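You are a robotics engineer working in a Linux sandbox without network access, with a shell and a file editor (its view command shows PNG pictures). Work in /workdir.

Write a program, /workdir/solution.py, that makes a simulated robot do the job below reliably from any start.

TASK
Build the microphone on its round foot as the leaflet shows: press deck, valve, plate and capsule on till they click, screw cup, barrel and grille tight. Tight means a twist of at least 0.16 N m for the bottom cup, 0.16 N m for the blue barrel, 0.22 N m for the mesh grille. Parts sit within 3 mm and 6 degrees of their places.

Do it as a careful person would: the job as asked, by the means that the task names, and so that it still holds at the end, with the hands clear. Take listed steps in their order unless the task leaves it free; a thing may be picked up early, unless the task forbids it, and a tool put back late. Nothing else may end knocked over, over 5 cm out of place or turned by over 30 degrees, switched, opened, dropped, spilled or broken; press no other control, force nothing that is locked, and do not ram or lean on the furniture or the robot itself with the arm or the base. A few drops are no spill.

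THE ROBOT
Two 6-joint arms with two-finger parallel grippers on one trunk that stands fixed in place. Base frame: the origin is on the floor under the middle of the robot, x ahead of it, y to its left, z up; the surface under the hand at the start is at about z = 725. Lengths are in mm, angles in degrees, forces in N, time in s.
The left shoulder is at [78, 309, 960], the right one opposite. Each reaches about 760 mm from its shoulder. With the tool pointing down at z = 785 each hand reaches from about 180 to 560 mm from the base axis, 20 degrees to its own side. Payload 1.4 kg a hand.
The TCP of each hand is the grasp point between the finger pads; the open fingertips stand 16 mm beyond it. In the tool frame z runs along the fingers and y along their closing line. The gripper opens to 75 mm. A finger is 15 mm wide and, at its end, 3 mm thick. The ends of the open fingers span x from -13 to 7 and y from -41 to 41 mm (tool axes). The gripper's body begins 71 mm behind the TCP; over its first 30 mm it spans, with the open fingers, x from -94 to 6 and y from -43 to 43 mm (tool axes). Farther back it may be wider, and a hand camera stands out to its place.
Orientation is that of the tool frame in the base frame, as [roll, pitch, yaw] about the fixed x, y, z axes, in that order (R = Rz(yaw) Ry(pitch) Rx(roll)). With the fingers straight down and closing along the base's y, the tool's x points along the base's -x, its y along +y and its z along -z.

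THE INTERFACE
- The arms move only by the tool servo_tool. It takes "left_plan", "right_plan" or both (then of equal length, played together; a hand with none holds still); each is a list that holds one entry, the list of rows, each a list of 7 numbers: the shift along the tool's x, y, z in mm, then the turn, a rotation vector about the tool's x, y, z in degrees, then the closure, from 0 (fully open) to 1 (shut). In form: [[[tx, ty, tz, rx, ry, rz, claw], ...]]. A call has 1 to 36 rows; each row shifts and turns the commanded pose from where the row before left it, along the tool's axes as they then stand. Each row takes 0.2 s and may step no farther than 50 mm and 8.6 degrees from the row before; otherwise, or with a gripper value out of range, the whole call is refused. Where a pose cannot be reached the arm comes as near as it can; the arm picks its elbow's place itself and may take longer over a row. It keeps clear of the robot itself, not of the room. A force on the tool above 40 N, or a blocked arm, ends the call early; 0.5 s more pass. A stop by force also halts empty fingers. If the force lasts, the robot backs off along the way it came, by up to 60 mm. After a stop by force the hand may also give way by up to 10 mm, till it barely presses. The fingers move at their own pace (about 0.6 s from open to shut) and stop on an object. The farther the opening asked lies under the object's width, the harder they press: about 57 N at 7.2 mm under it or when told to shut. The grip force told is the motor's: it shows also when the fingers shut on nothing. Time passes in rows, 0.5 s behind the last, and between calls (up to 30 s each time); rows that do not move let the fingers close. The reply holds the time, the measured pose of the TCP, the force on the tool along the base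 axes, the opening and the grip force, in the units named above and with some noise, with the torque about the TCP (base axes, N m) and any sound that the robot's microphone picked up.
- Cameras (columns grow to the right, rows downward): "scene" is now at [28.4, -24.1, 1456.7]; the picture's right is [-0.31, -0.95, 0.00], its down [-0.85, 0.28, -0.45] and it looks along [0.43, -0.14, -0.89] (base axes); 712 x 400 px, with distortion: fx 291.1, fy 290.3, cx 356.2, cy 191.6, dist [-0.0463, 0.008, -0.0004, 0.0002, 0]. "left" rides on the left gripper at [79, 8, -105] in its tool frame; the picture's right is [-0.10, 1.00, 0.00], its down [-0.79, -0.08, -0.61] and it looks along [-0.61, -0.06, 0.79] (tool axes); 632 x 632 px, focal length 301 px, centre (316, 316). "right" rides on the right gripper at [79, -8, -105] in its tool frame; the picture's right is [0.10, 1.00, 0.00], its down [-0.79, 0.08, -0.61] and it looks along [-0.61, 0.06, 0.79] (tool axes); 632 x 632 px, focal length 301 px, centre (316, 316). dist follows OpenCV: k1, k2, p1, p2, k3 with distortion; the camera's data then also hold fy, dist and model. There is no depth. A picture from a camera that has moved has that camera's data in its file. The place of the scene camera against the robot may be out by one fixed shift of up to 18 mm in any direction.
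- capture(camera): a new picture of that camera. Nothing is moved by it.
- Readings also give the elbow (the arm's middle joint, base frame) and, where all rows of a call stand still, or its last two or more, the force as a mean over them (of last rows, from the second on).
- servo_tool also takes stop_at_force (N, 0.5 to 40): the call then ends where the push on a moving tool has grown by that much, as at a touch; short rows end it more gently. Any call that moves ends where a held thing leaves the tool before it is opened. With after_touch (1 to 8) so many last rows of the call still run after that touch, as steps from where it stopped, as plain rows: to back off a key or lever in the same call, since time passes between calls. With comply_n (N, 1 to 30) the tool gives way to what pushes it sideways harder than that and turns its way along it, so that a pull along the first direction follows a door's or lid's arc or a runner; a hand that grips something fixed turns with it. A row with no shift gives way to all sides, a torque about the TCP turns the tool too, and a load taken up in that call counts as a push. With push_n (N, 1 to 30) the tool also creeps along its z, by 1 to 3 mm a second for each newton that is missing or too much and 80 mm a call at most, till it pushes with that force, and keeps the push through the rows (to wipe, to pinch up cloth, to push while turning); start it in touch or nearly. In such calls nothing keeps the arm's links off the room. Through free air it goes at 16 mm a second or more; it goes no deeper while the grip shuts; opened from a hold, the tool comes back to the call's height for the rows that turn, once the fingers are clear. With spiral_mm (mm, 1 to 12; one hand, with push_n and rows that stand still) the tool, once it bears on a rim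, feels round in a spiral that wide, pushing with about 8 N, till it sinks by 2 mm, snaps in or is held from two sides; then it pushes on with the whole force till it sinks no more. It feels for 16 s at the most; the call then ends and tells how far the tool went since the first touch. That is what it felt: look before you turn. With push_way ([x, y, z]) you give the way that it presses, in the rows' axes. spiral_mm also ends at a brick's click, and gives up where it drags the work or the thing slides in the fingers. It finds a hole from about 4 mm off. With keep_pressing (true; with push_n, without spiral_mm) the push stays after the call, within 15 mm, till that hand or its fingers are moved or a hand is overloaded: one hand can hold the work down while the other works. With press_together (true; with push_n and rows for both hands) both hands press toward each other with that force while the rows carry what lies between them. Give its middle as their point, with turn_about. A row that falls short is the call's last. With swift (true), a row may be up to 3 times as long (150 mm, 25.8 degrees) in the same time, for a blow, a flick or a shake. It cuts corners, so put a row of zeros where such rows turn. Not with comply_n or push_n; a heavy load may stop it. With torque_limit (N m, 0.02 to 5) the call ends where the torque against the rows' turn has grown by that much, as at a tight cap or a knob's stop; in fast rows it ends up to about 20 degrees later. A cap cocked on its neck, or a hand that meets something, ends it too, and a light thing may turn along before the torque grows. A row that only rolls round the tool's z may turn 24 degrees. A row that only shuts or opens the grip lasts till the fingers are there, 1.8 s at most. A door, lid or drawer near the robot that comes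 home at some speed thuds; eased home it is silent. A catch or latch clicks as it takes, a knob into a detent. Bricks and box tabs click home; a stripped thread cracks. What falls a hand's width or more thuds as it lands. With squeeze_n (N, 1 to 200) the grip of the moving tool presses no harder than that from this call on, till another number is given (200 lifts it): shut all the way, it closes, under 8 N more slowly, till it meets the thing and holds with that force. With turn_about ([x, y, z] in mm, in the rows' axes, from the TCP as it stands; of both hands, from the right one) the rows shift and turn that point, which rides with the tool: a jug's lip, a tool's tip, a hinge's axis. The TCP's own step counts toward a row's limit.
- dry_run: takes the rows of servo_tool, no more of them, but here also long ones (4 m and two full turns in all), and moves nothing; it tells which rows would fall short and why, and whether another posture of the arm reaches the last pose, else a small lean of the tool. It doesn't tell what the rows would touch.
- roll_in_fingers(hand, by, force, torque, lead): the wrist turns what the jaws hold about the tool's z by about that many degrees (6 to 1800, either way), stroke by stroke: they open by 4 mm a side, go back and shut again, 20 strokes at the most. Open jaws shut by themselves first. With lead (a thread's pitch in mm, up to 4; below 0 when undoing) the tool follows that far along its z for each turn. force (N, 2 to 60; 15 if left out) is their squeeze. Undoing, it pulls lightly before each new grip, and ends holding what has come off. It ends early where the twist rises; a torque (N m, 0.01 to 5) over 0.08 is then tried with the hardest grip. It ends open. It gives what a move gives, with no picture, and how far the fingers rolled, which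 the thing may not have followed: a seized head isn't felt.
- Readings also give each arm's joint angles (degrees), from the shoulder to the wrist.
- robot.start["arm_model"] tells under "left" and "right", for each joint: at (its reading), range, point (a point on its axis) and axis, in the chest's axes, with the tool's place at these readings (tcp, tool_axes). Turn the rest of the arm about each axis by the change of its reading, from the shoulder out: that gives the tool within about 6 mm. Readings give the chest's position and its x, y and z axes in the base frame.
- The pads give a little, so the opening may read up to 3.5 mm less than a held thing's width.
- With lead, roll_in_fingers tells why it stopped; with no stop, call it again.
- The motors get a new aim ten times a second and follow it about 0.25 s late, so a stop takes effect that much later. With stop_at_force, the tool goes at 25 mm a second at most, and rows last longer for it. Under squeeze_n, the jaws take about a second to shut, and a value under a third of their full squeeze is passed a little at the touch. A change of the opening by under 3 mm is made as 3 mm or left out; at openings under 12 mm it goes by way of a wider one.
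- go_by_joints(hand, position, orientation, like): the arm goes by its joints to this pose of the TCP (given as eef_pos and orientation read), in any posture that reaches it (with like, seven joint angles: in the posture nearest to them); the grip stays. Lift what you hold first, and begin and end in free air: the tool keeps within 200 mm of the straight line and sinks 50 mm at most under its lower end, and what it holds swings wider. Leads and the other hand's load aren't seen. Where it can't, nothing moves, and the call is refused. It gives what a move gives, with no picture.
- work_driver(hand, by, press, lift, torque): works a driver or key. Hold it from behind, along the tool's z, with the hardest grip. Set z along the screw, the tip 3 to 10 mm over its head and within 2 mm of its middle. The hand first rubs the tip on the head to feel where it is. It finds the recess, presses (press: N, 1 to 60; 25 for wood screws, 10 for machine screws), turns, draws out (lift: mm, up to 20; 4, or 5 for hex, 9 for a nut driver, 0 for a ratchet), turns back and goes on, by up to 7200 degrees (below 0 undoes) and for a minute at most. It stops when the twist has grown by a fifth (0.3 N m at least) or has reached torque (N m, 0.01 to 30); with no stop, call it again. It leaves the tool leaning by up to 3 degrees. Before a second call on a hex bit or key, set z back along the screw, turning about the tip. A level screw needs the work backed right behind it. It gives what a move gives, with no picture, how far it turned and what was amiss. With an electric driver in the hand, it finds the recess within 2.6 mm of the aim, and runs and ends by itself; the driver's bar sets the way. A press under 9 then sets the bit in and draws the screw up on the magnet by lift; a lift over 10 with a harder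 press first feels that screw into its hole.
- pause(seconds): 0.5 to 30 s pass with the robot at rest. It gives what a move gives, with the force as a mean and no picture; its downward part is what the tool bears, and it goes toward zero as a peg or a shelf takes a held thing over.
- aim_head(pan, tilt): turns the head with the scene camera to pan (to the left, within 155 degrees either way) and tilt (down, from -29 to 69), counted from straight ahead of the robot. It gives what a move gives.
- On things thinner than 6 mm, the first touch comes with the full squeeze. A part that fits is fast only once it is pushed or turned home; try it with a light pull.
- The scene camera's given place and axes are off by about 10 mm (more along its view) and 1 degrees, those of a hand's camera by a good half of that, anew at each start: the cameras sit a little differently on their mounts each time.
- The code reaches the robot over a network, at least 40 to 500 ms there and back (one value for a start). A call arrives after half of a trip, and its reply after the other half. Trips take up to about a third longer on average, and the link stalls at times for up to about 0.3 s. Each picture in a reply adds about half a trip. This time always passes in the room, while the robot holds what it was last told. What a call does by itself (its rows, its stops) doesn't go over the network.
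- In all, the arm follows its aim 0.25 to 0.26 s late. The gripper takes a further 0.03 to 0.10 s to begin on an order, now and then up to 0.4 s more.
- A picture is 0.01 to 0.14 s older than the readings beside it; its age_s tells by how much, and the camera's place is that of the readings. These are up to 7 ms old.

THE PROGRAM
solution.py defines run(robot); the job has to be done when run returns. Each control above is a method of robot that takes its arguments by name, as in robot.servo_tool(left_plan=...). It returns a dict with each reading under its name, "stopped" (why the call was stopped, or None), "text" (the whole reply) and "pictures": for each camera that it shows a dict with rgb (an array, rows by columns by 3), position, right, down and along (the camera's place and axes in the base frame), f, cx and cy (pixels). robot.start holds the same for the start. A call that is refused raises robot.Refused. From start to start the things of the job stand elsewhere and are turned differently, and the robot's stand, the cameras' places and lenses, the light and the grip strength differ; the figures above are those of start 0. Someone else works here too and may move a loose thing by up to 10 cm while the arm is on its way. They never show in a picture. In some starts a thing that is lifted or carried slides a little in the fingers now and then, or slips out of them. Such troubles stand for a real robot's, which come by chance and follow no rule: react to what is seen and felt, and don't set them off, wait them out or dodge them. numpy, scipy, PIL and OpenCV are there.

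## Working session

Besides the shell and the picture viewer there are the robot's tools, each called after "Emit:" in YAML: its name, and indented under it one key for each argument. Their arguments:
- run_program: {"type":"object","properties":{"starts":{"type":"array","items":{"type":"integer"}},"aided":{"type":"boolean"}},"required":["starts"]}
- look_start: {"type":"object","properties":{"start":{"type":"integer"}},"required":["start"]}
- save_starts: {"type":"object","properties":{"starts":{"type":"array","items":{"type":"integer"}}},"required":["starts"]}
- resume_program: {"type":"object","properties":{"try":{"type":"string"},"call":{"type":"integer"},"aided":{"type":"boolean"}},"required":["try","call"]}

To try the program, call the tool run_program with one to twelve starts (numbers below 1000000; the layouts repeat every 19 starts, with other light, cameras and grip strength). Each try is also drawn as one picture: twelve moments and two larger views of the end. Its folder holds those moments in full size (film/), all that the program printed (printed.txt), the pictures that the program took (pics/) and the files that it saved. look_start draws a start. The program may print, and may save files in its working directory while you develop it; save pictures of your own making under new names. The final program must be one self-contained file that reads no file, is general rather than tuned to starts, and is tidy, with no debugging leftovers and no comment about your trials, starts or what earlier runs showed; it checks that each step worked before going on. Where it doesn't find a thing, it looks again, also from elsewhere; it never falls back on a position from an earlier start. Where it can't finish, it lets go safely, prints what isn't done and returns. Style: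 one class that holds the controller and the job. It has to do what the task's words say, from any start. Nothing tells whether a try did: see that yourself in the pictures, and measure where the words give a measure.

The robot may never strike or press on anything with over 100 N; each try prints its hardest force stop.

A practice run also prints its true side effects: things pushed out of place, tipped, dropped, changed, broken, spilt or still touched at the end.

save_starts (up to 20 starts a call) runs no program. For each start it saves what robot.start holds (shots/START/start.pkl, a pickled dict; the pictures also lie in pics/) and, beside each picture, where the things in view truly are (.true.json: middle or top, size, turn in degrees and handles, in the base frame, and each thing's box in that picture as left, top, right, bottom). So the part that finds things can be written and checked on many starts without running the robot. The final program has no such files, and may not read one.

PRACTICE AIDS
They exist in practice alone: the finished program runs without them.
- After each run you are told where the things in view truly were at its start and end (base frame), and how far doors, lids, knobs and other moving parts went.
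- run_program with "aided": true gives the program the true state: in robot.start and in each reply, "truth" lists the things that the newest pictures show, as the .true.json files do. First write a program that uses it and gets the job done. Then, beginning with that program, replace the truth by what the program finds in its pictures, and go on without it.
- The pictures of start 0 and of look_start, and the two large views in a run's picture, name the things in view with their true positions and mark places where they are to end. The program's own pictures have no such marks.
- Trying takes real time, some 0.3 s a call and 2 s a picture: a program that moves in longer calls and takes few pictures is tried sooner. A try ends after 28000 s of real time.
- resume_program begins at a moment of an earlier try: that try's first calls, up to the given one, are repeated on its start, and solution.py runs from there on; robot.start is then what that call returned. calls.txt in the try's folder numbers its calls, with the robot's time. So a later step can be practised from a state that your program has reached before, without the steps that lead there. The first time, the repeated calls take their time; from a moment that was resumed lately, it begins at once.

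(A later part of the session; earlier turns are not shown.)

```bash
cd /workdir; cat src/p_hand*
```

```text
    # ------------------------------------------------------------ taking and putting down

    def look(self, hand, *names):
        """Takes a picture, and learns from the named things and those near by."""
        view = self.photograph(hand)
        eye = self.camera(view)[:3, 3]
        self.observe(view, hand)
        others = [n for n, t in self.things.items() if n not in (*names, "board") and not (t.lost or t.holder)]
        for name in sorted(others, key=lambda n: length(self.middle(n) - eye))[:3]:
            self.observe(view, name, least=0.45)
        for name in names:
            self.observe(view, name)
            if self.things[name].holder != "foot":
                self.mind_slide(view, name)
        return view

    def mind_slide(self, view, name):
        """Follows a thing that fits the view clearly better some way off its estimate."""
        doubt = self.slide_doubt(name, 4, 8)
        fit = self.compare(view, name, doubt)
        if fit and fit.score > view.found.get(name, 0.3) + 0.08:
            self.add_doubt(name, doubt + np.outer(fit.x, fit.x))
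            self.observe(view, name)

    def slide_doubt(self, name, shift, angle):
        """The covariance of a slide of a thing on its support, or between the fingers."""
        thing = self.things[name]
        if thing.holder not in HANDS:
            return level_spread(self.pose(name), thing.middle, [shift, shift, 0], [0, 0, angle])
        to_thing = adjoint(inv(thing.pose))
        return to_thing @ spread(shift * np.array([1, 0.1, 1]), angle * np.array([0.2, 1, 0.3])) @ to_thing.T

    def loosen(self, name, shift, angle):
        self.add_doubt(name, self.slide_doubt(name, shift, angle))

    def sight(self, hand, name):
        """Measures a thing from near by; False if it turns out to lie quite otherwise than thought."""
        thing = self.things[name]
        self.loosen(name, 2 * (not thing.holder), 2)
        view = self.look(hand, name)
        if thing.holder:
            return True
        moved = self.reconsider(view, name)
        if name not in view.found:
            self.lose(name, "isn't where it was")
        return not (name == "valve" and self.check_pins(view) or moved)

    def lose(self, name, why):
        """Gives up the estimate of a thing, which has to be sought anew."""
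        if self.things[name].holder:
            self.fallen.add(name)
        self.set_thing(name, self.pose(name), spread(30, 30))
        self.things[name].lost = True
        raise RuntimeError(f"the {name} {why}")

    def approach(self, name, pick):
        """Comes close over a thing; False if that shows that the pick doesn't suit."""
        hand = pick.hand
        self.travel(hand, self.joints_for(hand, rise(55) @ self.pose(name) @ pick.grasp), pick.opening)
        if not self.sight(hand, name):
            return False
        self.line(hand, rise(20) @ self.pose(name) @ pick.grasp)
        return self.sight(hand, name)

    def pinch(self, name, pick):
        hand, arm, part = pick.hand, self.arms[pick.hand], PARTS[name]
        self.line(hand, rise(5) @ self.pose(name) @ pick.grasp, step=12)
        self.settle(hand, rise(4) @ self.pose(name) @ pick.grasp, 2, tries=2)
        self.line(hand, self.pose(name) @ pick.grasp, step=4)
        self.settle(hand, self.pose(name) @ pick.grasp, 1)
        off = gap(np.eye(4), inv(self.tool(hand)) @ self.pose(name) @ pick.grasp)
        width = self.grip(hand, 0, part.squeeze)
        if not part.width - 5 < width < part.width + 3:
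            self.let_go(hand, pick.opening)
            self.fallen.add(name)
            self.lose(name, "isn't between the fingers")
        arm.taken_from = self.pose(name)
        self.set_thing(name, nudge(off * [1, 0, 1, 0, 1, 0]) @ inv(pick.grasp), np.zeros((6, 6)), hand)
        self.loosen(name, 1.2, 2)
        arm.held, arm.held_width, arm.load_point = name, width, np.zeros(3)

    def take(self, name, pick):
        self.pinch(name, pick)
        self.line(pick.hand, rise(55) @ self.tool(pick.hand))
        if not self.check_hold(pick.hand):
            raise RuntimeError(f"the {name} doesn't lie right in the fingers")

    def check_hold(self, hand):
        """Measures how the held thing lies between the fingers; False if it isn't to be made out."""
        name = self.arms[hand].held
        for shift, angle in ((0.5, 1), (4, 10)):
            self.loosen(name, shift, angle)
            if name in self.look(hand, name).found:
                return True
        return False

    def lean_on(self, hand, force, q=None):
        """Sets the downward force on the held part, from a posture or else from where the arm has got to."""
        arm = self.arms[hand]
        arm.load, arm.load_point = -force, self.things[arm.held].pose[:3, 3]
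        arm.way = np.sign(joint_torques(hand, arm.q, arm.load_point, -force * UP)) * [0, 1, 1, 0, 0, 0]
        change = (arm.motors if q is None else q) + self.lead(hand, arm.q, arm.way) - arm.aim
        n = int(np.abs(change).max() / 2) + 1
        return self.send(hand, [arm.aim + change * (k + 1) / n for k in range(n)])

    def let_go(self, hand, opening, height=45):
        """Opens the fingers and lifts them clear."""
        self.arms[hand].held, self.arms[hand].load = None, 0
        self.grip(hand, opening)
        self.line(hand, rise(height) @ self.tool(hand))

    def put_down(self, name, pose):
        hand, thing = self.things[name].holder, self.things[name]
        self.travel(hand, self.joints_for(hand, rise(40) @ pose @ inv(thing.pose)))
        self.check_hold(hand)
        self.line(hand, rise(8) @ pose @ inv(thing.pose))
        self.settle(hand, rise(7) @ pose @ inv(thing.pose), 2.5, tries=2)
        self.line(hand, rise(-4) @ pose @ inv(thing.pose), step=5)
        self.leave(name, pose)

    def leave(self, name, pose, doubt=2):
        """Lets go of a thing that has come to rest on the table about as meant."""
        hand, thing = self.things[name].holder, self.things[name]
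        rest = frame(p=(self.middle(name) - apply(pose, thing.middle)) * [1, 1, 0]) @ pose
        self.set_thing(name, rest, level_spread(rest, thing.middle, [doubt, doubt, 0.1], [0.1, 0.1, 3]))
        self.let_go(hand, min(75, PARTS[name].width + 16))
        self.sight(hand, name)

    # ------------------------------------------------------------ fitting parts

    def watch(self, hand, target, work):
        """Puts an idle hand where its camera sees a point from the side, clear of the other arm's postures."""
        arm, worker = self.arms[hand], OTHER[hand]
        toward = heading(target - SHOULDERS[hand])
        q = np.random.default_rng(0).uniform([toward - 70, -50, -30, -60, -75, -105], [toward + 70, 60, 75, 78, 75, 105],
                                             (40000, 6))
        q = np.vstack([arm.q, q[joint_room(q) > 8]])
        cameras = self.base(hand) @ forward(hand, q + arm.errors[1]) @ MOUNTS[hand]
        rays, own_ray = target - cameras[:, :3, 3], target - apply(self.tool(worker, work[0]), MOUNTS[worker][:3, 3])
        aside = lean(rays, cameras[:, :3, 2])
        cost = (length(rays) / 15 + (np.abs(lean(rays) - 100) - 10).clip(0) / 4 + np.abs(q - arm.q).max(1) / 25
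                + 6 * np.cos((heading(rays) - heading(own_ray)) * RAD) ** 2 + (aside - 25).clip(0) / 3)
        cost[0] -= 3
        order = np.flatnonzero((aside < 38) & (length(rays) < 400) & (length(rays) > 150))
        order = order[np.argsort(cost[order])]
        for group in np.array_split(order, len(order) // 60 + 1):
            group = group[self.apart(hand, q[group], work) > ARMS_APART]
            for k in group[self.clearance(hand, q[group], 75) > 25]:
                eye = cameras[k, :3, 3]
                probes = target + 28 * unit((eye - target) * [1, 1, 0]) + np.outer([-15, 0, 12], UP)
                hands = (inv(self.tool(hand, q[k])), 75), (inv(self.tool(worker, work[0])), self.arms[worker].width)
                if not any(hidden(gripper(width), apply(T, probes), apply(T, eye)).any() for T, width in hands):
                    with suppress(RuntimeError):
                        return k == 0 or self.travel(hand, q[k], 75)
        return self.travel(hand, REST[hand], 75)

    def look_at_work(self, *names):
        """Measures the stack and parts at it with both cameras; gives the best score of all that was seen."""
        first, second = (self.look(hand, *self.fitted, *names).found for hand in HANDS)
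        return {name: max(first.get(name, 0), second.get(name, 0)) for name in {*first, *second}}

    def seat(self, name):
        """The seat that is nearest to the part's present pose."""
        seats = self.seats(name)
        seat = seats[(seats[:, :3, 0] @ self.pose(name)[:3, 0]).argmax()]
        return seat if name == "card" else seat @ spin(heading((inv(seat) @ self.pose(name))[:3, 0]))

    def tool_at_seat(self, name, height):
        return self.seat(name) @ rise(height) @ inv(self.things[name].pose)

    def work_postures(self, name):
        """The easiest seat for the held part, and the arm's postures there, with those of a screw's stroke."""
        part, thing = PARTS[name], self.things[name]
        seats, strains = self.seats(name), self.seat_strain(name, thing.holder, inv(thing.pose), -3)
        for reach in range(STROKE // 10 if part.joint == "screw" else 0, -1, -1):
            costs = np.max([np.roll(strains, k) for k in range(reach + 1)], 0)
            if costs.min() < np.inf:
                seat, heights = seats[costs.argmin()], np.array([part.entry + 4, part.over + HEADROOM, 0])
                poses = np.r_[seat @ rise(heights), seat @ spin(np.linspace(-10 * reach, 0, reach // 3, endpoint=False))]
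                return seat, self.joints_for(thing.holder, poses @ inv(thing.pose))
        raise RuntimeError(f"the {thing.holder} hand can't reach the seat of the {name}")

    def offset(self, name):
        """How far a part is from its seat."""
        return self.pose(name)[:3, 3] - self.seat(name)[:3, 3]

    def is_in(self, name, rim):
        """Whether a part has got past a rim of its fit."""
        return PARTS[name].on in self.fitted and length(self.offset(name)[:2]) < 4.5 and self.offset(name)[2] < rim - 2.5

    def bring(self, name):
        """Brings the held part over its seat, with the other hand's camera looking on."""
        part, thing, hand = PARTS[name], self.things[name], self.things[name].holder
        seat, work = self.work_postures(name)
        self.travel(hand, work[1])
        self.watch(OTHER[hand], apply(seat, UP * part.entry), work)
        self.loosen(name, 0.5, 1)
        self.loosen("foot", 1, 0)
        if not any(fitted in self.look_at_work(name) for fitted in self.fitted[:2]):
            self.lose("foot", "isn't where it was")
        if part.over > part.entry + 8:
            self.line(hand, self.tool_at_seat(name, part.over + 5))
            self.look_at_work(name)
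            self.settle(hand, self.tool_at_seat(name, part.over + 4), 1, thing.pose[:3, 3])

    def enter(self, name, rim):
        """Lowers the held part past a rim; where it comes down on that, it is lifted and tried a little aside."""
        part, thing, hand = PARTS[name], self.things[name], self.things[name].holder
        for shift in PECKS:
            self.line(hand, self.tool_at_seat(name, rim + 5), step=10)
            self.look_at_work(name)
            self.dip(hand, frame(p=shift) @ self.tool_at_seat(name, rim), thing.pose[:3, 3], 2.5)
            if self.is_in(name, rim) or length((self.offset(name) - shift)[:2]) < 2:
                self.line(hand, self.tool_at_seat(name, rim - 7), step=3)
                for force in (4, 9)[:1 + (part.joint in ("click", "push"))]:
                    if not (self.fast or self.is_in(name, rim)):
                        self.lean_on(hand, force)
                        self.wiggle(hand)
                self.loosen(name, 1, 2)
                self.look_at_work(name)
                if self.fast or self.is_in(name, rim):
                    return
                self.lean_on(hand, 0)
            self.line(hand, self.tool_at_seat(name, rim + 8), step=10)
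            self.look_at_work(name)
        raise RuntimeError(f"the {name} doesn't go in")

    def wiggle(self, hand):
        """Rocks the wrist gently all round."""
        arm, angles = self.arms[hand], np.arange(16) * np.pi / 4
        middle = arm.aim - self.lead(hand, arm.q, arm.way) + self.lead(hand, arm.q, arm.way * [1, 1, 1, 0, 0, 1])
        circle = np.c_[np.zeros((16, 3)), np.cos(angles), 1.2 * np.sin(angles), 0 * angles]
        arm.way = arm.way * [1, 1, 1, 0, 0, 1]
        self.send(hand, [*(middle + circle * np.sin(np.linspace(0.6, 2.6, 16))[:, None] * 1.5), middle], still=1)

    def lower(self, name):
        """Slides a part that has entered down as far as it goes without force."""
        hand = self.things[name].holder
        self.line(hand, self.tool_at_seat(name, min(PARTS[name].thread, self.offset(name)[2] - 1)), step=6)
        self.lean_on(hand, 4)
        self.wiggle(hand)

    def press(self, name):
        """Presses harder and harder, square to the seat, till the part clicks."""
        hand = self.things[name].holder
        q = self.joints_for(hand, self.tool_at_seat(name, self.offset(name)[2]))
        for force in range(10, 35, 4):
            if self.fast or not self.lean_on(hand, force, q):
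                break

    def push_on(self, name):
        """Pushes a part that grips all the way down, till it sinks no more."""
        hand = self.things[name].holder
        for _ in range(8):
            height = self.offset(name)[2]
            self.lean_on(hand, 10)
            self.wiggle(hand)
            if self.offset(name)[2] > height - 0.7:
                break

    def arc(self, name, way, height):
        """Postures that carry the held part's grasp round its axis, for a stroke or as far as the arm goes."""
        hand = self.things[name].holder
        poses = self.seat(name) @ spin(way * np.r_[2, np.arange(7.5, STROKE + 1, 7.5)]) @ rise(height)
        path = self.joints_for(hand, poses @ inv(self.things[name].pose))
        free = (joint_room(path) > 5) & (self.apart(hand, path, self.arms[OTHER[hand]].q) > ARMS_APART - 15)
        return path[np.minimum.accumulate(free) | (np.arange(len(path)) == 0)]

    def screw(self, name):
        """Turns the held part stroke by stroke; where the twist rises, it is tightened in a fresh grip."""
        part, hand = PARTS[name], self.things[name].holder
        height = min(self.offset(name)[2], part.thread)
        for _ in range(24):
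            self.lean_on(hand, 4)
            start = self.tool(hand)
            free = self.follow(hand, self.arc(name, -1, self.offset(name)[2]), still=1, torque_limit=TWIST / 2)
            turned = (heading((inv(start) @ self.tool(hand))[:3, 0]) + 90) % 360 - 90
            self.stroke_done(name, turned)
            height = max(height - PITCH * turned / 360, 0)
            self.lean_on(hand, 0)
            self.grip(hand, part.width + 12)
            if not free:
                self.get_in_step(hand)
                self.loosen("foot", 2, 0)
                self.look_at_work()
            back = self.arc(name, 1, height)[:None if free else 4]
            self.follow(hand, back, still=2)
            self.settle(hand, self.tool(hand, back[-1]), 1.2, tries=3)
            self.grip(hand, 0)
            if not free and self.tighten(hand):
                self.fast = True
                return

    def tighten(self, hand):
        """Winds the twist up slowly, bearing down so that the foot stays; True if the thread stands it."""
        self.lean_on(hand, 14)
        aim = self.arms[hand].aim
        for roll in np.arange(2, 10):
            self.send(hand, [aim + np.eye(6)[5] * roll], still=2)
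            self.twist_done(hand, roll)
            if self.reply[hand + "_torque"][2] > TWIST:
                break
        return self.reply[hand + "_torque"][2] > 0.8 * TWIST

    def stroke_done(self, name, turned):
        pass

    def twist_done(self, hand, roll):
        pass

    def stack(self, name, pose, doubt):
        self.set_thing(name, inv(self.pose("foot")) @ pose, doubt, "foot")

    def release(self, name):
        """Leaves a part on the stack and measures how it sits there."""
        hand = self.things[name].holder
        self.lean_on(hand, 0)
        self.stack(name, self.pose(name), spread([0.7, 0.7, 2], [1.5, 1.5, 3]))
        self.let_go(hand, min(75, PARTS[name].width + 12), 25)
        if name not in self.look_at_work(name) and not self.fast:
            self.lose(name, "isn't to be seen in its fit")

    def retake(self, name):
        """Takes a part that is in its fit, but not home, straight from above."""
        picks = self.picks(name, self.pose(name))
        if not picks:
            raise RuntimeError(f"no hand can take the {name}")
        pick = min(picks, key=lambda pick: pick.cost + 2 * abs(pick.slant))
        self.approach(name, pick)
        self.pinch(name, pick)

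    def confirm(self, name):
        """Checks that a part is home; one that is fast there has its place for sure."""
        joint = PARTS[name].joint
        seated = length(self.offset(name)) < 2.8 and lean(self.pose(name)[:3, 2]) < 6
        if not {"click": self.fast, "screw": self.fast and seated}.get(joint, seated):
            self.fast = False
            raise RuntimeError(f"the {name} isn't home")
        if joint in ("click", "screw"):
            self.stack(name, self.seat(name), spread(0.15, [0.2, 0.2, 2]))
        self.fitted.append(name)
        self.fast = False

    def mount(self, name):
        """Fits a part, from wherever an earlier try has left it."""
        part, thing = PARTS[name], self.things[name]
        if not thing.holder:
            self.fetch(name)
        if thing.holder in HANDS:
            self.bring(name)
            self.fast = False
            for rim in part.rims:
                self.enter(name, rim)
        elif not self.fast:
            self.retake(name)
        if not self.fast:
            self.lower(name)
        if part.joint == "click" and not self.fast and lean(-self.tool(thing.holder)[:3, 2]) > 20:
            self.release(name)
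            self.retake(name)
        if part.joint != "drop" and not self.fast:
            {"click": self.press, "screw": self.screw, "push": self.push_on}[part.joint](name)
        if thing.holder in HANDS:
            self.release(name)
        self.confirm(name)
```

```bash
cd /workdir; cat dev/tail.py; cat dev/show.sh; cat dev/build.py; cat /tmp/j_mix.py; cat /tmp/j_all.py; cat dev/lib.py; ls runs | grep 021
```

```text
# ================================================================ development only
import pickle, time, zlib, base64, traceback
np.set_printoptions(precision=2, suppress=True, linewidth=220)
STD = {'stopped', 'text', 'time', 'chest position', 'chest axes', 'head pan, tilt', 'truth', 'pictures', 'taken', 'stops so far'}
FULL={'foot':'round microphone foot','cup':'bottom cup','transformer':'copper transformer','deck':'valve deck','valve':'slim glass valve','barrel':'blue barrel','plate':'capsule plate','capsule':'gold capsule','ring':'red trim ring','grille':'mesh grille','windscreen':'yellow windscreen','card':'green circuit card','board':'microphone parts board'}
HEIGHT=dict(foot=49,cup=28,transformer=22,deck=30,valve=42,barrel=108,plate=23,capsule=40,ring=9,grille=66,windscreen=54,card=60,board=24)
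STATE = None
MAXTROUBLE = 2
MAXTIME = 1750


class Rec:
    def __init__(s, r):
        s.r = r; s.start = r.start; s.Refused = r.Refused; s.log = [('start', {}, r.start, None)]
        s.truth = {t['name']: t for t in r.start.get('truth', [])}; s.b = None; s.base = 0; s.notes = []; s.marks = {}; s.t = r.start.get('time', 0)
    def n(s): return s.base + len(s.log) - 1
    def __getattr__(s, n):
        def f(**k):
            if s.t > MAXTIME: raise TimeoutError
            st = s.b.dump(n == 'capture') if s.b else None
            o = getattr(s.r, n)(**k); s.log.append((n, k, dict(o, pictures={c: {a: b for a, b in p.items() if a != 'rgb'} for c, p in o.get('pictures', {}).items()}), st)); s.t = o.get('time', s.t)
            for t in o.get('truth', []): s.truth[t['name']] = t
            ex = {a: b for a, b in o.items() if a not in STD and not a.startswith(('left_', 'right_')) and 'joints allow' not in a}
            if ex or o['stopped']: print('   !', s.n(), n, o.get('time'), ex or o['stopped'])
            return o
        return f
    def save(s):
        pickle.dump(s.log, open('log.pkl', 'wb')); pickle.dump(s.marks, open('marks.pkl', 'wb'))


class Dev(MicrophoneBuilder):
    def dump(s, full=True):
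        import copy
        d = dict(arms={h: dict(vars(a)) for h, a in s.arms.items()})
        if full:
            d.update(cov=s.cov, things={n: dict({k: v for k, v in vars(t).items() if k not in ('shape', 'skin', 'hull', 'middle', 'radius', 'height')}) for n, t in s.things.items()},
                     rest={k: v for k, v in vars(s).items() if k not in ('robot', 'arms', 'things', 'cov', 'reply', 'views')})
        return copy.deepcopy(d)
    def load(s, d):
        for h, a in d['arms'].items(): vars(s.arms[h]).update(a)
        s.cov = d['cov'].copy(); s.things = {n: Record(**t, **vars(model_of(n))) for n, t in d['things'].items()}; vars(s).update(d['rest'])
    def mark(s, tag):
        r = s.robot; r.marks[tag] = dict(s.dump(), call=r.n(), reply={k: v for k, v in s.reply.items() if k not in ('pictures', 'arm_model')}, truth=dict(r.truth))
        print(f'== {tag} call {r.n()} t {r.t}'); s.last_mark = tag
    def true_pose(s, n):
        t = s.robot.truth[FULL[n]]
        R = turn('z', t['yaw'] + (90 if n == 'board' else 0)) @ turn('x', t['tilt'])
        if n == 'barrel' and t['tilt'] > 60: R = turn('z', t['yaw']) @ turn('y', 90)
        return frame(R, t['centre']) @ rise(-HEIGHT[n] / 2)
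    def init_from_truth(s, views):
        off = s.things['board'].pose @ inv(s.true_pose('board'))
        print('board', gap(s.true_pose('board'), s.things['board'].pose)[:3])
        for n in PARTS:
            if FULL[n] not in s.robot.truth: print('NO TRUTH', n); continue
            T = off @ s.true_pose(n)
            s.set_thing(n, T, level_spread(T, UP * HEIGHT[n] / 2, [3, 3, .7], [.5, .5, 3] if T[2, 2] > .99 else 3))
        for v in views:
            s.revisit(v)
            for n in PARTS:
                if n in s.things and length(s.middle(n) - s.camera(v)[:3, 3]) < 380: MicrophoneBuilder.observe(s, v, n, .4)
        for h in HANDS: s.fade_drift(h, 0)
    def tr(s, *names):
        for n in names:
            t = s.robot.truth.get(FULL[n])
            if t: print('   truth', n, t['centre'], 'yaw', t['yaw'], 'tilt', t['tilt'], t['foot_top_z'], {k: v for k, v in t.items() if k not in ('name', 'centre', 'yaw', 'tilt', 'foot_top_z', 'size', 'box')}, '| est', apply(s.pose(n), UP * HEIGHT[n] / 2), 'tilt %.1f' % lean(s.pose(n)[:3, 2]))
    def rel(s, n, tag=''):
        X = inv(s.seat(n)) @ s.pose(n); h = s.things[n].holder
        print('   rel', tag, n, X[:3, 3], 'tilt', X[:2, 2] / RAD, 't', s.robot.t, *(['F', s.arms[h].force, s.reply[h + '_torque'], 'w', s.arms[h].width] if h in HANDS else []))
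    def compare(s, view, name, *a):
        view.last = MicrophoneBuilder.compare(s, view, name, *a); return view.last
    def observe(s, view, name, *a, **k):
        X0 = inv(s.camera(view)) @ s.pose(name) if name not in HANDS else None
        r = MicrophoneBuilder.observe(s, view, name, *a, **k)
        if view.last is not None and hasattr(view, 'notes'):
            d = length(apply(inv(s.camera(view)) @ s.pose(name) - X0, s.things[name].middle)) if X0 is not None else 0
            view.notes.append(f"{name[:5]} {view.last.score:.2f}/{view.last.surprise:.0f}/{d:.1f}{'' if r else '!'}")
        return r
    def mind_slide(s, view, name):
        p = s.things[name].pose; MicrophoneBuilder.mind_slide(s, view, name); d = gap(p, s.things[name].pose)
        if np.abs(d).max() > 1e-6: print('   SLIDE', name, apply(s.things[name].pose - p, s.things[name].middle), d[3:] / RAD)
    def photograph(s, hand):
        v = MicrophoneBuilder.photograph(s, hand); v.notes = s.robot.notes = []; return v
    def look(s, hand, *names, **k):
        r = MicrophoneBuilder.look(s, hand, *names, **k)
        print('   look', s.robot.n(), hand[0], ' '.join(s.robot.notes)); return r
    def find(s, name, views):
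        r = MicrophoneBuilder.find(s, name, views); t = s.robot.truth.get(FULL.get(name))
        s.finds = getattr(s, 'finds', []) + [f"{name[:4]}{s.last_score * 100:.0f}{'' if r else '!'}" + (lambda e: f" E{e:.0f}" if e > 9 else '')(length(apply(s.true_pose('board') @ inv(s.pose('board')), s.middle(name)) - t['centre']) if t and FULL['board'] in s.robot.truth else 0)]
        if name == 'stand' or len(views) < 12: print('   found', ' '.join(s.finds)); s.finds = []
        return r
    def reconsider(s, view, name):
        p, f = s.pose(name), view.found.get(name, 0); r = MicrophoneBuilder.reconsider(s, view, name)
        if r or not f or (s.rival[1] or 0) > f + .07: print('   reconsider', name, r, 'was %.2f' % f, 'rival', np.array(s.rival, float), 'shift', apply(s.pose(name) - p, s.things[name].middle), 'turn %.0f' % lean(p[:3, 2], s.pose(name)[:3, 2]))
        return r
    def check_pins(s, view): r = MicrophoneBuilder.check_pins(s, view); print('   pins %.2f' % s.pins, r); return r
    def settle(s, hand, T, within, point=np.zeros(3), tries=6, dipping=False):
        n = s.robot.n(); m0 = s.corrections(hand, T, point, dipping)[1]; r = MicrophoneBuilder.settle(s, hand, T, within, point, tries, dipping)
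        print(f'   settle {hand[0]} {s.robot.n() - n} calls miss {m0:.2f} -> {s.corrections(hand, T, point, dipping)[1]:.2f}', apply(T - s.tool(hand), point), 't', s.robot.t); return r
    def held(s, tag, hand):
        if s.arms[hand].held in PARTS and s.arms[hand].held != 'foot' and 'foot' in s.fitted: s.rel(s.arms[hand].held, tag)
    def dip(s, hand, *a): r = MicrophoneBuilder.dip(s, hand, *a); s.held('dipped', hand); return r
    def wiggle(s, hand): s.held('pre-wiggle', hand); MicrophoneBuilder.wiggle(s, hand); s.held('wiggled', hand)
    def enter(s, name, rim): MicrophoneBuilder.enter(s, name, rim); s.rel(name, 'entered'); s.mark(name + '_in')
    def lean_on(s, hand, f, *a):
        r = MicrophoneBuilder.lean_on(s, hand, f, *a)
        if f > 5: s.held(f'lean {f}', hand)
        return r
    def stroke_done(s, name, turned):
        a = s.arms[s.things[name].holder]; s.rel(name, f'stroke {turned:.0f} lag {(a.aim - a.motors)[5]:.1f}')
        if s.reply['stopped']: s.tr(name, 'foot')
    def twist_done(s, hand, roll):
        a = s.arms[hand]; T = s.robot.truth; f, p = T[FULL['foot']], T[FULL[a.held]]
        print(f'   twist {roll} J6 {a.motors[5]:.1f} lag {(a.aim - a.motors)[5]:.1f} F', a.force, s.reply[hand + '_torque'], 'foot', f['yaw'], f['centre'][:2], 'rel', (p['yaw'] - f['yaw']) % 360)
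    def bring(s, name): s.tr(name); s.mark(name + '_held'); MicrophoneBuilder.bring(s, name)
    def confirm(s, name): s.mark(name + '_left'); MicrophoneBuilder.confirm(s, name); s.mark(name + '_done')
    def place_foot(s, name): print('site', s.site); MicrophoneBuilder.place_foot(s, name); s.tr('foot'); s.mark('foot')
    def survey(s): MicrophoneBuilder.survey(s); s.mark('surveyed')
    def recover(s):
        e = __import__('sys').exc_info(); print('TROUBLE', s.robot.n(), repr(e[1]), ' < '.join(f'{f.name}:{f.lineno}' for f in traceback.extract_tb(e[2])[::-1][:4])); s.mark(f'trouble{s.robot.n()}')
        s.troubles = getattr(s, 'troubles', 0) + 1
        if s.troubles > MAXTROUBLE: raise KeyError('too many troubles')
        MicrophoneBuilder.recover(s)
    def resume(s):
        if 'foot' not in s.fitted:
            for n in s.choose_site(): s.persist(s.put_aside, n)
            s.persist(s.place_foot, 'foot')
        for n in PARTS:
            if n not in s.fitted: s.persist(s.mount, n)
        s.withdraw(); print('> built', s.robot.t)
    def release(s, name): MicrophoneBuilder.release(s, name); s.rel(name, 'left'); s.tr(name, 'foot')
    def grip(s, hand, *a, **k):
        r = MicrophoneBuilder.grip(s, hand, *a, **k); print('   grip', hand[0], a, r, s.reply[hand + '_gripper_force'], 't', s.robot.t); return r
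    def plan(s, name, *a, **k):
        t = time.process_time(); p, to = MicrophoneBuilder.plan(s, name, *a, **k); X = s.pose(name) @ p.grasp
        print(f'   plan {name} {time.process_time() - t:.1f}s {p.hand} rank {p.kind[1]:.0f} slant {p.slant:.0f} steep {lean(-X[:3, 2]):.0f} open {p.opening:.0f} cost {p.cost:.0f}',
              'fit' if to is None else f'-> {"up" if to[2, 2] > .9 else "LIE"} {to[0, 3]:.0f},{to[1, 3]:.0f}')
        return p, to
    def watch(s, hand, target, *a, **k):
        t = time.process_time(); r = MicrophoneBuilder.watch(s, hand, target, *a, **k); ray = target - apply(s.tool(hand), MOUNTS[hand][:3, 3])
        print(f'   watch {hand} {r} {time.process_time() - t:.1f}s dist {length(ray):.0f} slope {lean(ray) - 90:.0f} bearing {heading(ray):.0f} q', s.arms[hand].q); return r


LINES, real, LOUD, LIMIT = [], print, ('CRASH', 'TROUBLE', '>'), 700
def run(robot):
    global print
    out = open('full.txt', 'w', buffering=1)
    def print(*a, **k): LINES.append(' '.join(map(str, a))); out.write(LINES[-1] + '\n')
    robot = Rec(robot)
    try:
        if STATE:
            d = pickle.loads(zlib.decompress(base64.b64decode(STATE)))
            robot.start = dict(d['reply']); robot.base = d['call']; robot.truth = dict(d['truth']); robot.t = d['reply']['time']
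        b = Dev(robot)
        if STATE: b.load(d)
        robot.b = b
        job(b)
    except Exception:
        print('CRASH', ' < '.join(f'{f.name}:{f.lineno}' for f in traceback.extract_tb(__import__('sys').exc_info()[2])[::-1]), repr(__import__('sys').exc_info()[1]))
    finally:
        print('> last mark', list(robot.marks)[-1:], robot.t, 'MB', __import__('resource').getrusage(0).ru_maxrss // 1024, 'cpu', round(time.process_time())); robot.save(); print = real; out.close()
        print('\n'.join(l[:(200 if l.startswith('CRASH') else 85)] for l in LINES if l.startswith(LOUD))[-LIMIT:])

#!/bin/bash
# show.sh RUN FROMMARK [TOMARK] [exclude-regex]
sed -n "/^== $2/,/^== ${3:-NOPE}/p" runs/$1*/full.txt | grep -v "${4:-^   look\|settle\|truth foot}" | sed 's/; the commanded pose is now the measured one//; s/the \(left\|right\) tool went since the first touch/went/; s/stopped in row \([0-9]*\) (\(left\|right\) hand)/row\1/g; s/  */ /g' | cut -c1-${W:-170}
"""build.py final | build.py JOBFILE [RUN MARK]"""
import sys,glob,pickle,zlib,base64
src=''.join(open(f).read() for f in sorted(glob.glob('/workdir/src/[a-y]_*.py')))
if sys.argv[1]=='final': src+=open('/workdir/src/z_run.py').read()
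else:
    tail=open('/workdir/dev/tail.py').read()
    if len(sys.argv)>2:
        d=pickle.load(open(glob.glob(f'/workdir/runs/{sys.argv[2]}*/marks.pkl')[0],'rb'))[sys.argv[3]]
        tail=tail.replace('STATE = None','STATE = '+repr(base64.b64encode(zlib.compress(pickle.dumps(d))).decode())); print('resume at call',d['call'])
    src+=tail+open(sys.argv[1]).read()
open('/workdir/solution.py','w').write(src); compile(src,'solution.py','exec'); print('built',src.count('\n'),'lines')
def job(b):
    import os, re
    no = int(re.findall(r'\d+', os.getcwd())[-1]) if re.findall(r'\d+', os.getcwd()) else 0
    print('> cwd', os.getcwd()[-30:])
    skip = ('transformer', 'deck', 'valve', 'card') if no in (59, 66, 70, 73) else ()
    if not STATE: b.survey()
    if 'foot' not in b.fitted:
        for n in b.choose_site(): b.persist(b.put_aside, n)
        b.persist(b.place_foot, 'foot')
    for n in PARTS:
        if n not in b.fitted and n not in skip and PARTS[n].on in b.fitted:
            b.troubles = 0
            try: b.persist(b.mount, n)
            except (KeyError, RuntimeError) as e:
                print('> SKIP', n, repr(e)); b.fast = False
                with suppress(Exception): MicrophoneBuilder.recover(b)
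    b.withdraw(); print('> missing', [n for n in PARTS if n not in b.fitted and n not in skip])
def job(b):
    if not STATE: b.survey()
    b.resume()
"""loads the sources into one namespace for offline work"""
import glob,pickle,sys,time
from PIL import Image
_src=''.join(open(_f).read() for _f in sorted(glob.glob('/workdir/src/[a-y]_*.py')))
import os; _p=f'/tmp/all{os.getpid()%7}.py'; open(_p,'w').write(_src); exec(compile(_src,_p,'exec'))
np.set_printoptions(precision=2, suppress=True, linewidth=200)
def sheet(ims,n,path='/tmp/a.png'):
    ims=list(ims)
    while len(ims)%n: ims.append(np.zeros_like(ims[0]))
    Image.fromarray(np.vstack([np.hstack(ims[i:i+n]) for i in range(0,len(ims),n)])).save(path)
def zoom(v,items,c,r,out=400,gamma=0.7,text='',blockers=()):
    z=out/(2*r); o=np.array(c)-r
    M=np.array([[z,0,(.5-o[0])*z-.5],[0,z,(.5-o[1])*z-.5]])
    im=cv2.warpAffine((255*(v.rgb/255.)**gamma).astype(np.uint8),M,(out,out),flags=cv2.INTER_CUBIC)
    for k,(sh,T) in enumerate(items):
        P,D,W=visible_edges(v,sh,T,[b for j,b in enumerate(items) if j!=k]+list(blockers))
        for u in (project(v,apply(T,P))-o+.5)*z-.5:
            if 0<=u[0]<out-1 and 0<=u[1]<out-1: im[int(u[1]+.5):int(u[1]+.5)+1+(z>3),int(u[0]+.5):int(u[0]+.5)+1+(z>3)]=[(255,0,255),(0,255,0),(0,255,255)][k%3]
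    im=np.ascontiguousarray(im[::-1,::-1])
    if text: cv2.putText(im,text,(3,14),0,.45,(0,0,0),3); cv2.putText(im,text,(3,14),0,.45,(255,255,0),1)
    return im
def view_of(pic): return make_view(pic['rgb'],pic['f'],np.array([pic['cx'],pic['cy']])-.5)
def read_pose(r,h): return frame(Rotation.from_euler('xyz',r[h+'_orientation'],degrees=True).as_matrix(),r[h+'_eef_pos'])
FULL={'foot':'round microphone foot','cup':'bottom cup','transformer':'copper transformer','deck':'valve deck','valve':'slim glass valve','barrel':'blue barrel','plate':'capsule plate','capsule':'gold capsule','ring':'red trim ring','grille':'mesh grille','windscreen':'yellow windscreen','card':'green circuit card','board':'microphone parts board'}
HEIGHT=dict(foot=49,cup=28,transformer=22,deck=30,valve=42,barrel=108,plate=23,capsule=40,ring=9,grille=66,windscreen=54,card=60,board=24)
import json
def truth_of(s):
    d={}
    for c in ['scene','left','right']:
        for t in json.load(open(f'/workdir/shots/{s}/pics/000_{c}.true.json'))['things']: d.setdefault(t['name'],t)
    return {n:d[f] for n,f in FULL.items() if f in d}
def true_pose(n,t):
    R=turn('z',t['yaw']+(90 if n in('board','barrel') else 0))@turn('x',t['tilt'])
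    return frame(R,t['centre'])@rise(-HEIGHT[n]/2)
def survey_of(s,cls=None):
    f=sorted(glob.glob(f'/workdir/runs/0[01][0-9]_start{s}/log.pkl')); f=[x for x in f if x.split('/')[-2][:3] in('008','009','010')][0]
    L=pickle.load(open(f,'rb'))
    class R: start=L[0][2]
    b=(cls or MicrophoneBuilder)(R); views=[]; T={}
    for n,k,o,st in L:
        for t in o.get('truth',[]): T[t['name']]=t
        if n=='capture': views.append(b.view_of(k['camera'],o['pictures'][k['camera']]))
        else: b.read(o)
        if len(views)==8: break
    return b,views,{n:T[f] for n,f in FULL.items() if f in T}
def true_pose2(n,t):
    if n=='barrel' and t['tilt']>60: return frame(turn('z',t['yaw'])@turn('y',90),t['centre'])@rise(-54)
    return true_pose(n,t)
SURV=[s for s in range(19) if glob.glob(f'/workdir/runs/008_start{s}')+glob.glob(f'/workdir/runs/009_start{s}')+glob.glob(f'/workdir/runs/010_start{s}')]
def plot(series,w=300,h=300,title='',lim=None,dots=False):
    im=np.full((h,w,3),255,np.uint8); P=np.vstack(series); lo,hi=(P.min(0),P.max(0)) if lim is None else map(np.array,lim)
    f=lambda p:((np.array(p)-lo)/(hi-lo+1e-9)*[w-20,-(h-20)]+[10,h-10])
    for a in (0,1):
        st=10**np.floor(np.log10((hi-lo)[a]+1e-9)); st=st/2 if (hi-lo)[a]/st<3 else st
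        for v in np.arange(np.ceil(lo[a]/st)*st,hi[a]+1e-9,st):
            p0,p1=lo.astype(float).copy(),hi.astype(float).copy(); p0[a]=p1[a]=v
            cv2.line(im,tuple(f(p0).astype(int)),tuple(f(p1).astype(int)),(215,215,215),1); cv2.putText(im,f'{v:g}'[:5],tuple((f(p0)+[1,-1]).astype(int)),0,.3,(90,90,90),1)
    C=[(255,0,0),(0,150,0),(0,0,255),(200,120,0),(200,0,200),(0,170,170),(0,0,0),(130,130,130),(120,60,0),(100,100,255)]
    for k,s in enumerate(series):
        if dots:
            for p in f(s): cv2.circle(im,tuple(p.astype(int)),2,C[k%10],-1)
        else: cv2.polylines(im,[(f(s)*16).astype(np.int32)],False,C[k%10],1,cv2.LINE_AA,4)
    cv2.putText(im,title,(30,12),0,.42,(0,0,0),1); return im
class Pic(dict):
    def __missing__(s,k): return np.array(Image.open(s['path']).convert('RGB'))
def load_log(run):
    f=glob.glob(f'/workdir/runs/{run}*/log.pkl')[0]; L=pickle.load(open(f,'rb'))
    files=[x for x in sorted(glob.glob(f[:-7]+'pics/*.png'),key=lambda x:int(x.split('/')[-1].split('_')[0])) if '/000_' not in x]
    caps=[x for x in L if x[0]=='capture']
    for x,p in zip(caps[::-1],files[::-1]):
        c=x[1]['camera']
        if 'rgb' not in x[2]['pictures'][c]: assert p.endswith(c+'.png'); x[2]['pictures'][c]=Pic(x[2]['pictures'][c],path=p)
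    return L
def state_at(L,c,base=0):
    """builder with the state just before capture c, and the view"""
    n,k,o,st=L[c-base]
    prev=[x for x in L[:c-base] if 'left_eef_pos' in x[2]]
    b=MicrophoneBuilder.__new__(MicrophoneBuilder); b.arms={h:Record(**a) for h,a in st['arms'].items()}
    b.cov=st['cov'].copy(); b.things={n:Record(**t,**vars(model_of(n))) for n,t in st['things'].items()}; vars(b).update(st['rest'])
    v=b.view_of(k['camera'],o['pictures'][k['camera']]); return b,v,o
def shot(L,c,name,mm=40,out=450,over=(),base=0,dz=0,gamma=.7):
    b,v,o=state_at(L,c,base); back=inv(b.camera(v)); p=apply(back,b.middle(name)+UP*dz)
    return zoom(v,[(b.things[n].shape,back@b.pose(n)) for n in over],project(v,p),mm*v.focal/p[2],out,gamma,text=str(c))
def surveyed(s,cls=None):
    st=pickle.load(open(f'/tmp/surv{s}.pkl','rb')); cls=cls or MicrophoneBuilder
    b=cls.__new__(cls); b.arms={h:Record(**a) for h,a in st['arms'].items()}; b.cov=st['cov']; b.fitted=[]; b.fallen=set()
    b.things={'board':Record(slot=st['board'][1],pose=st['board'][0],holder=None,lost=False,**vars(model_of('board')))}
    views=[]
    for h,q,rgb,f,c in st['views']:
        v=make_view(rgb,f,c); v.hand,v.q,v.grippers=h,q,{k:gripper(75.) for k in HANDS}; views.append(v)
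    return b,views,st['T']
def survey_of(s,cls=None):
    f=sorted(glob.glob(f'/workdir/runs/0[01][0-9]_start{s}/log.pkl')); f=[x for x in f if x.split('/')[-2][:3] in('008','009','010','014')][0]
    L=pickle.load(open(f,'rb'))
    class R: start=L[0][2]
    b=(cls or MicrophoneBuilder)(R); views=[]; T={}
    for n,k,o,st in L:
        for t in o.get('truth',[]): T[t['name']]=t
        if n=='capture': views.append(b.view_of(k['camera'],o['pictures'][k['camera']]))
        else: b.read(o)
        if len(views)==8: break
    return b,views,{n:T[f] for n,f in FULL.items() if f in T}
SURV=list(range(16))+[17]
021_start58
021_start59
021_start63
021_start64
021_start66
021_start67
021_start68
021_start70
021_start71
021_start72
021_start73
021_start74
```

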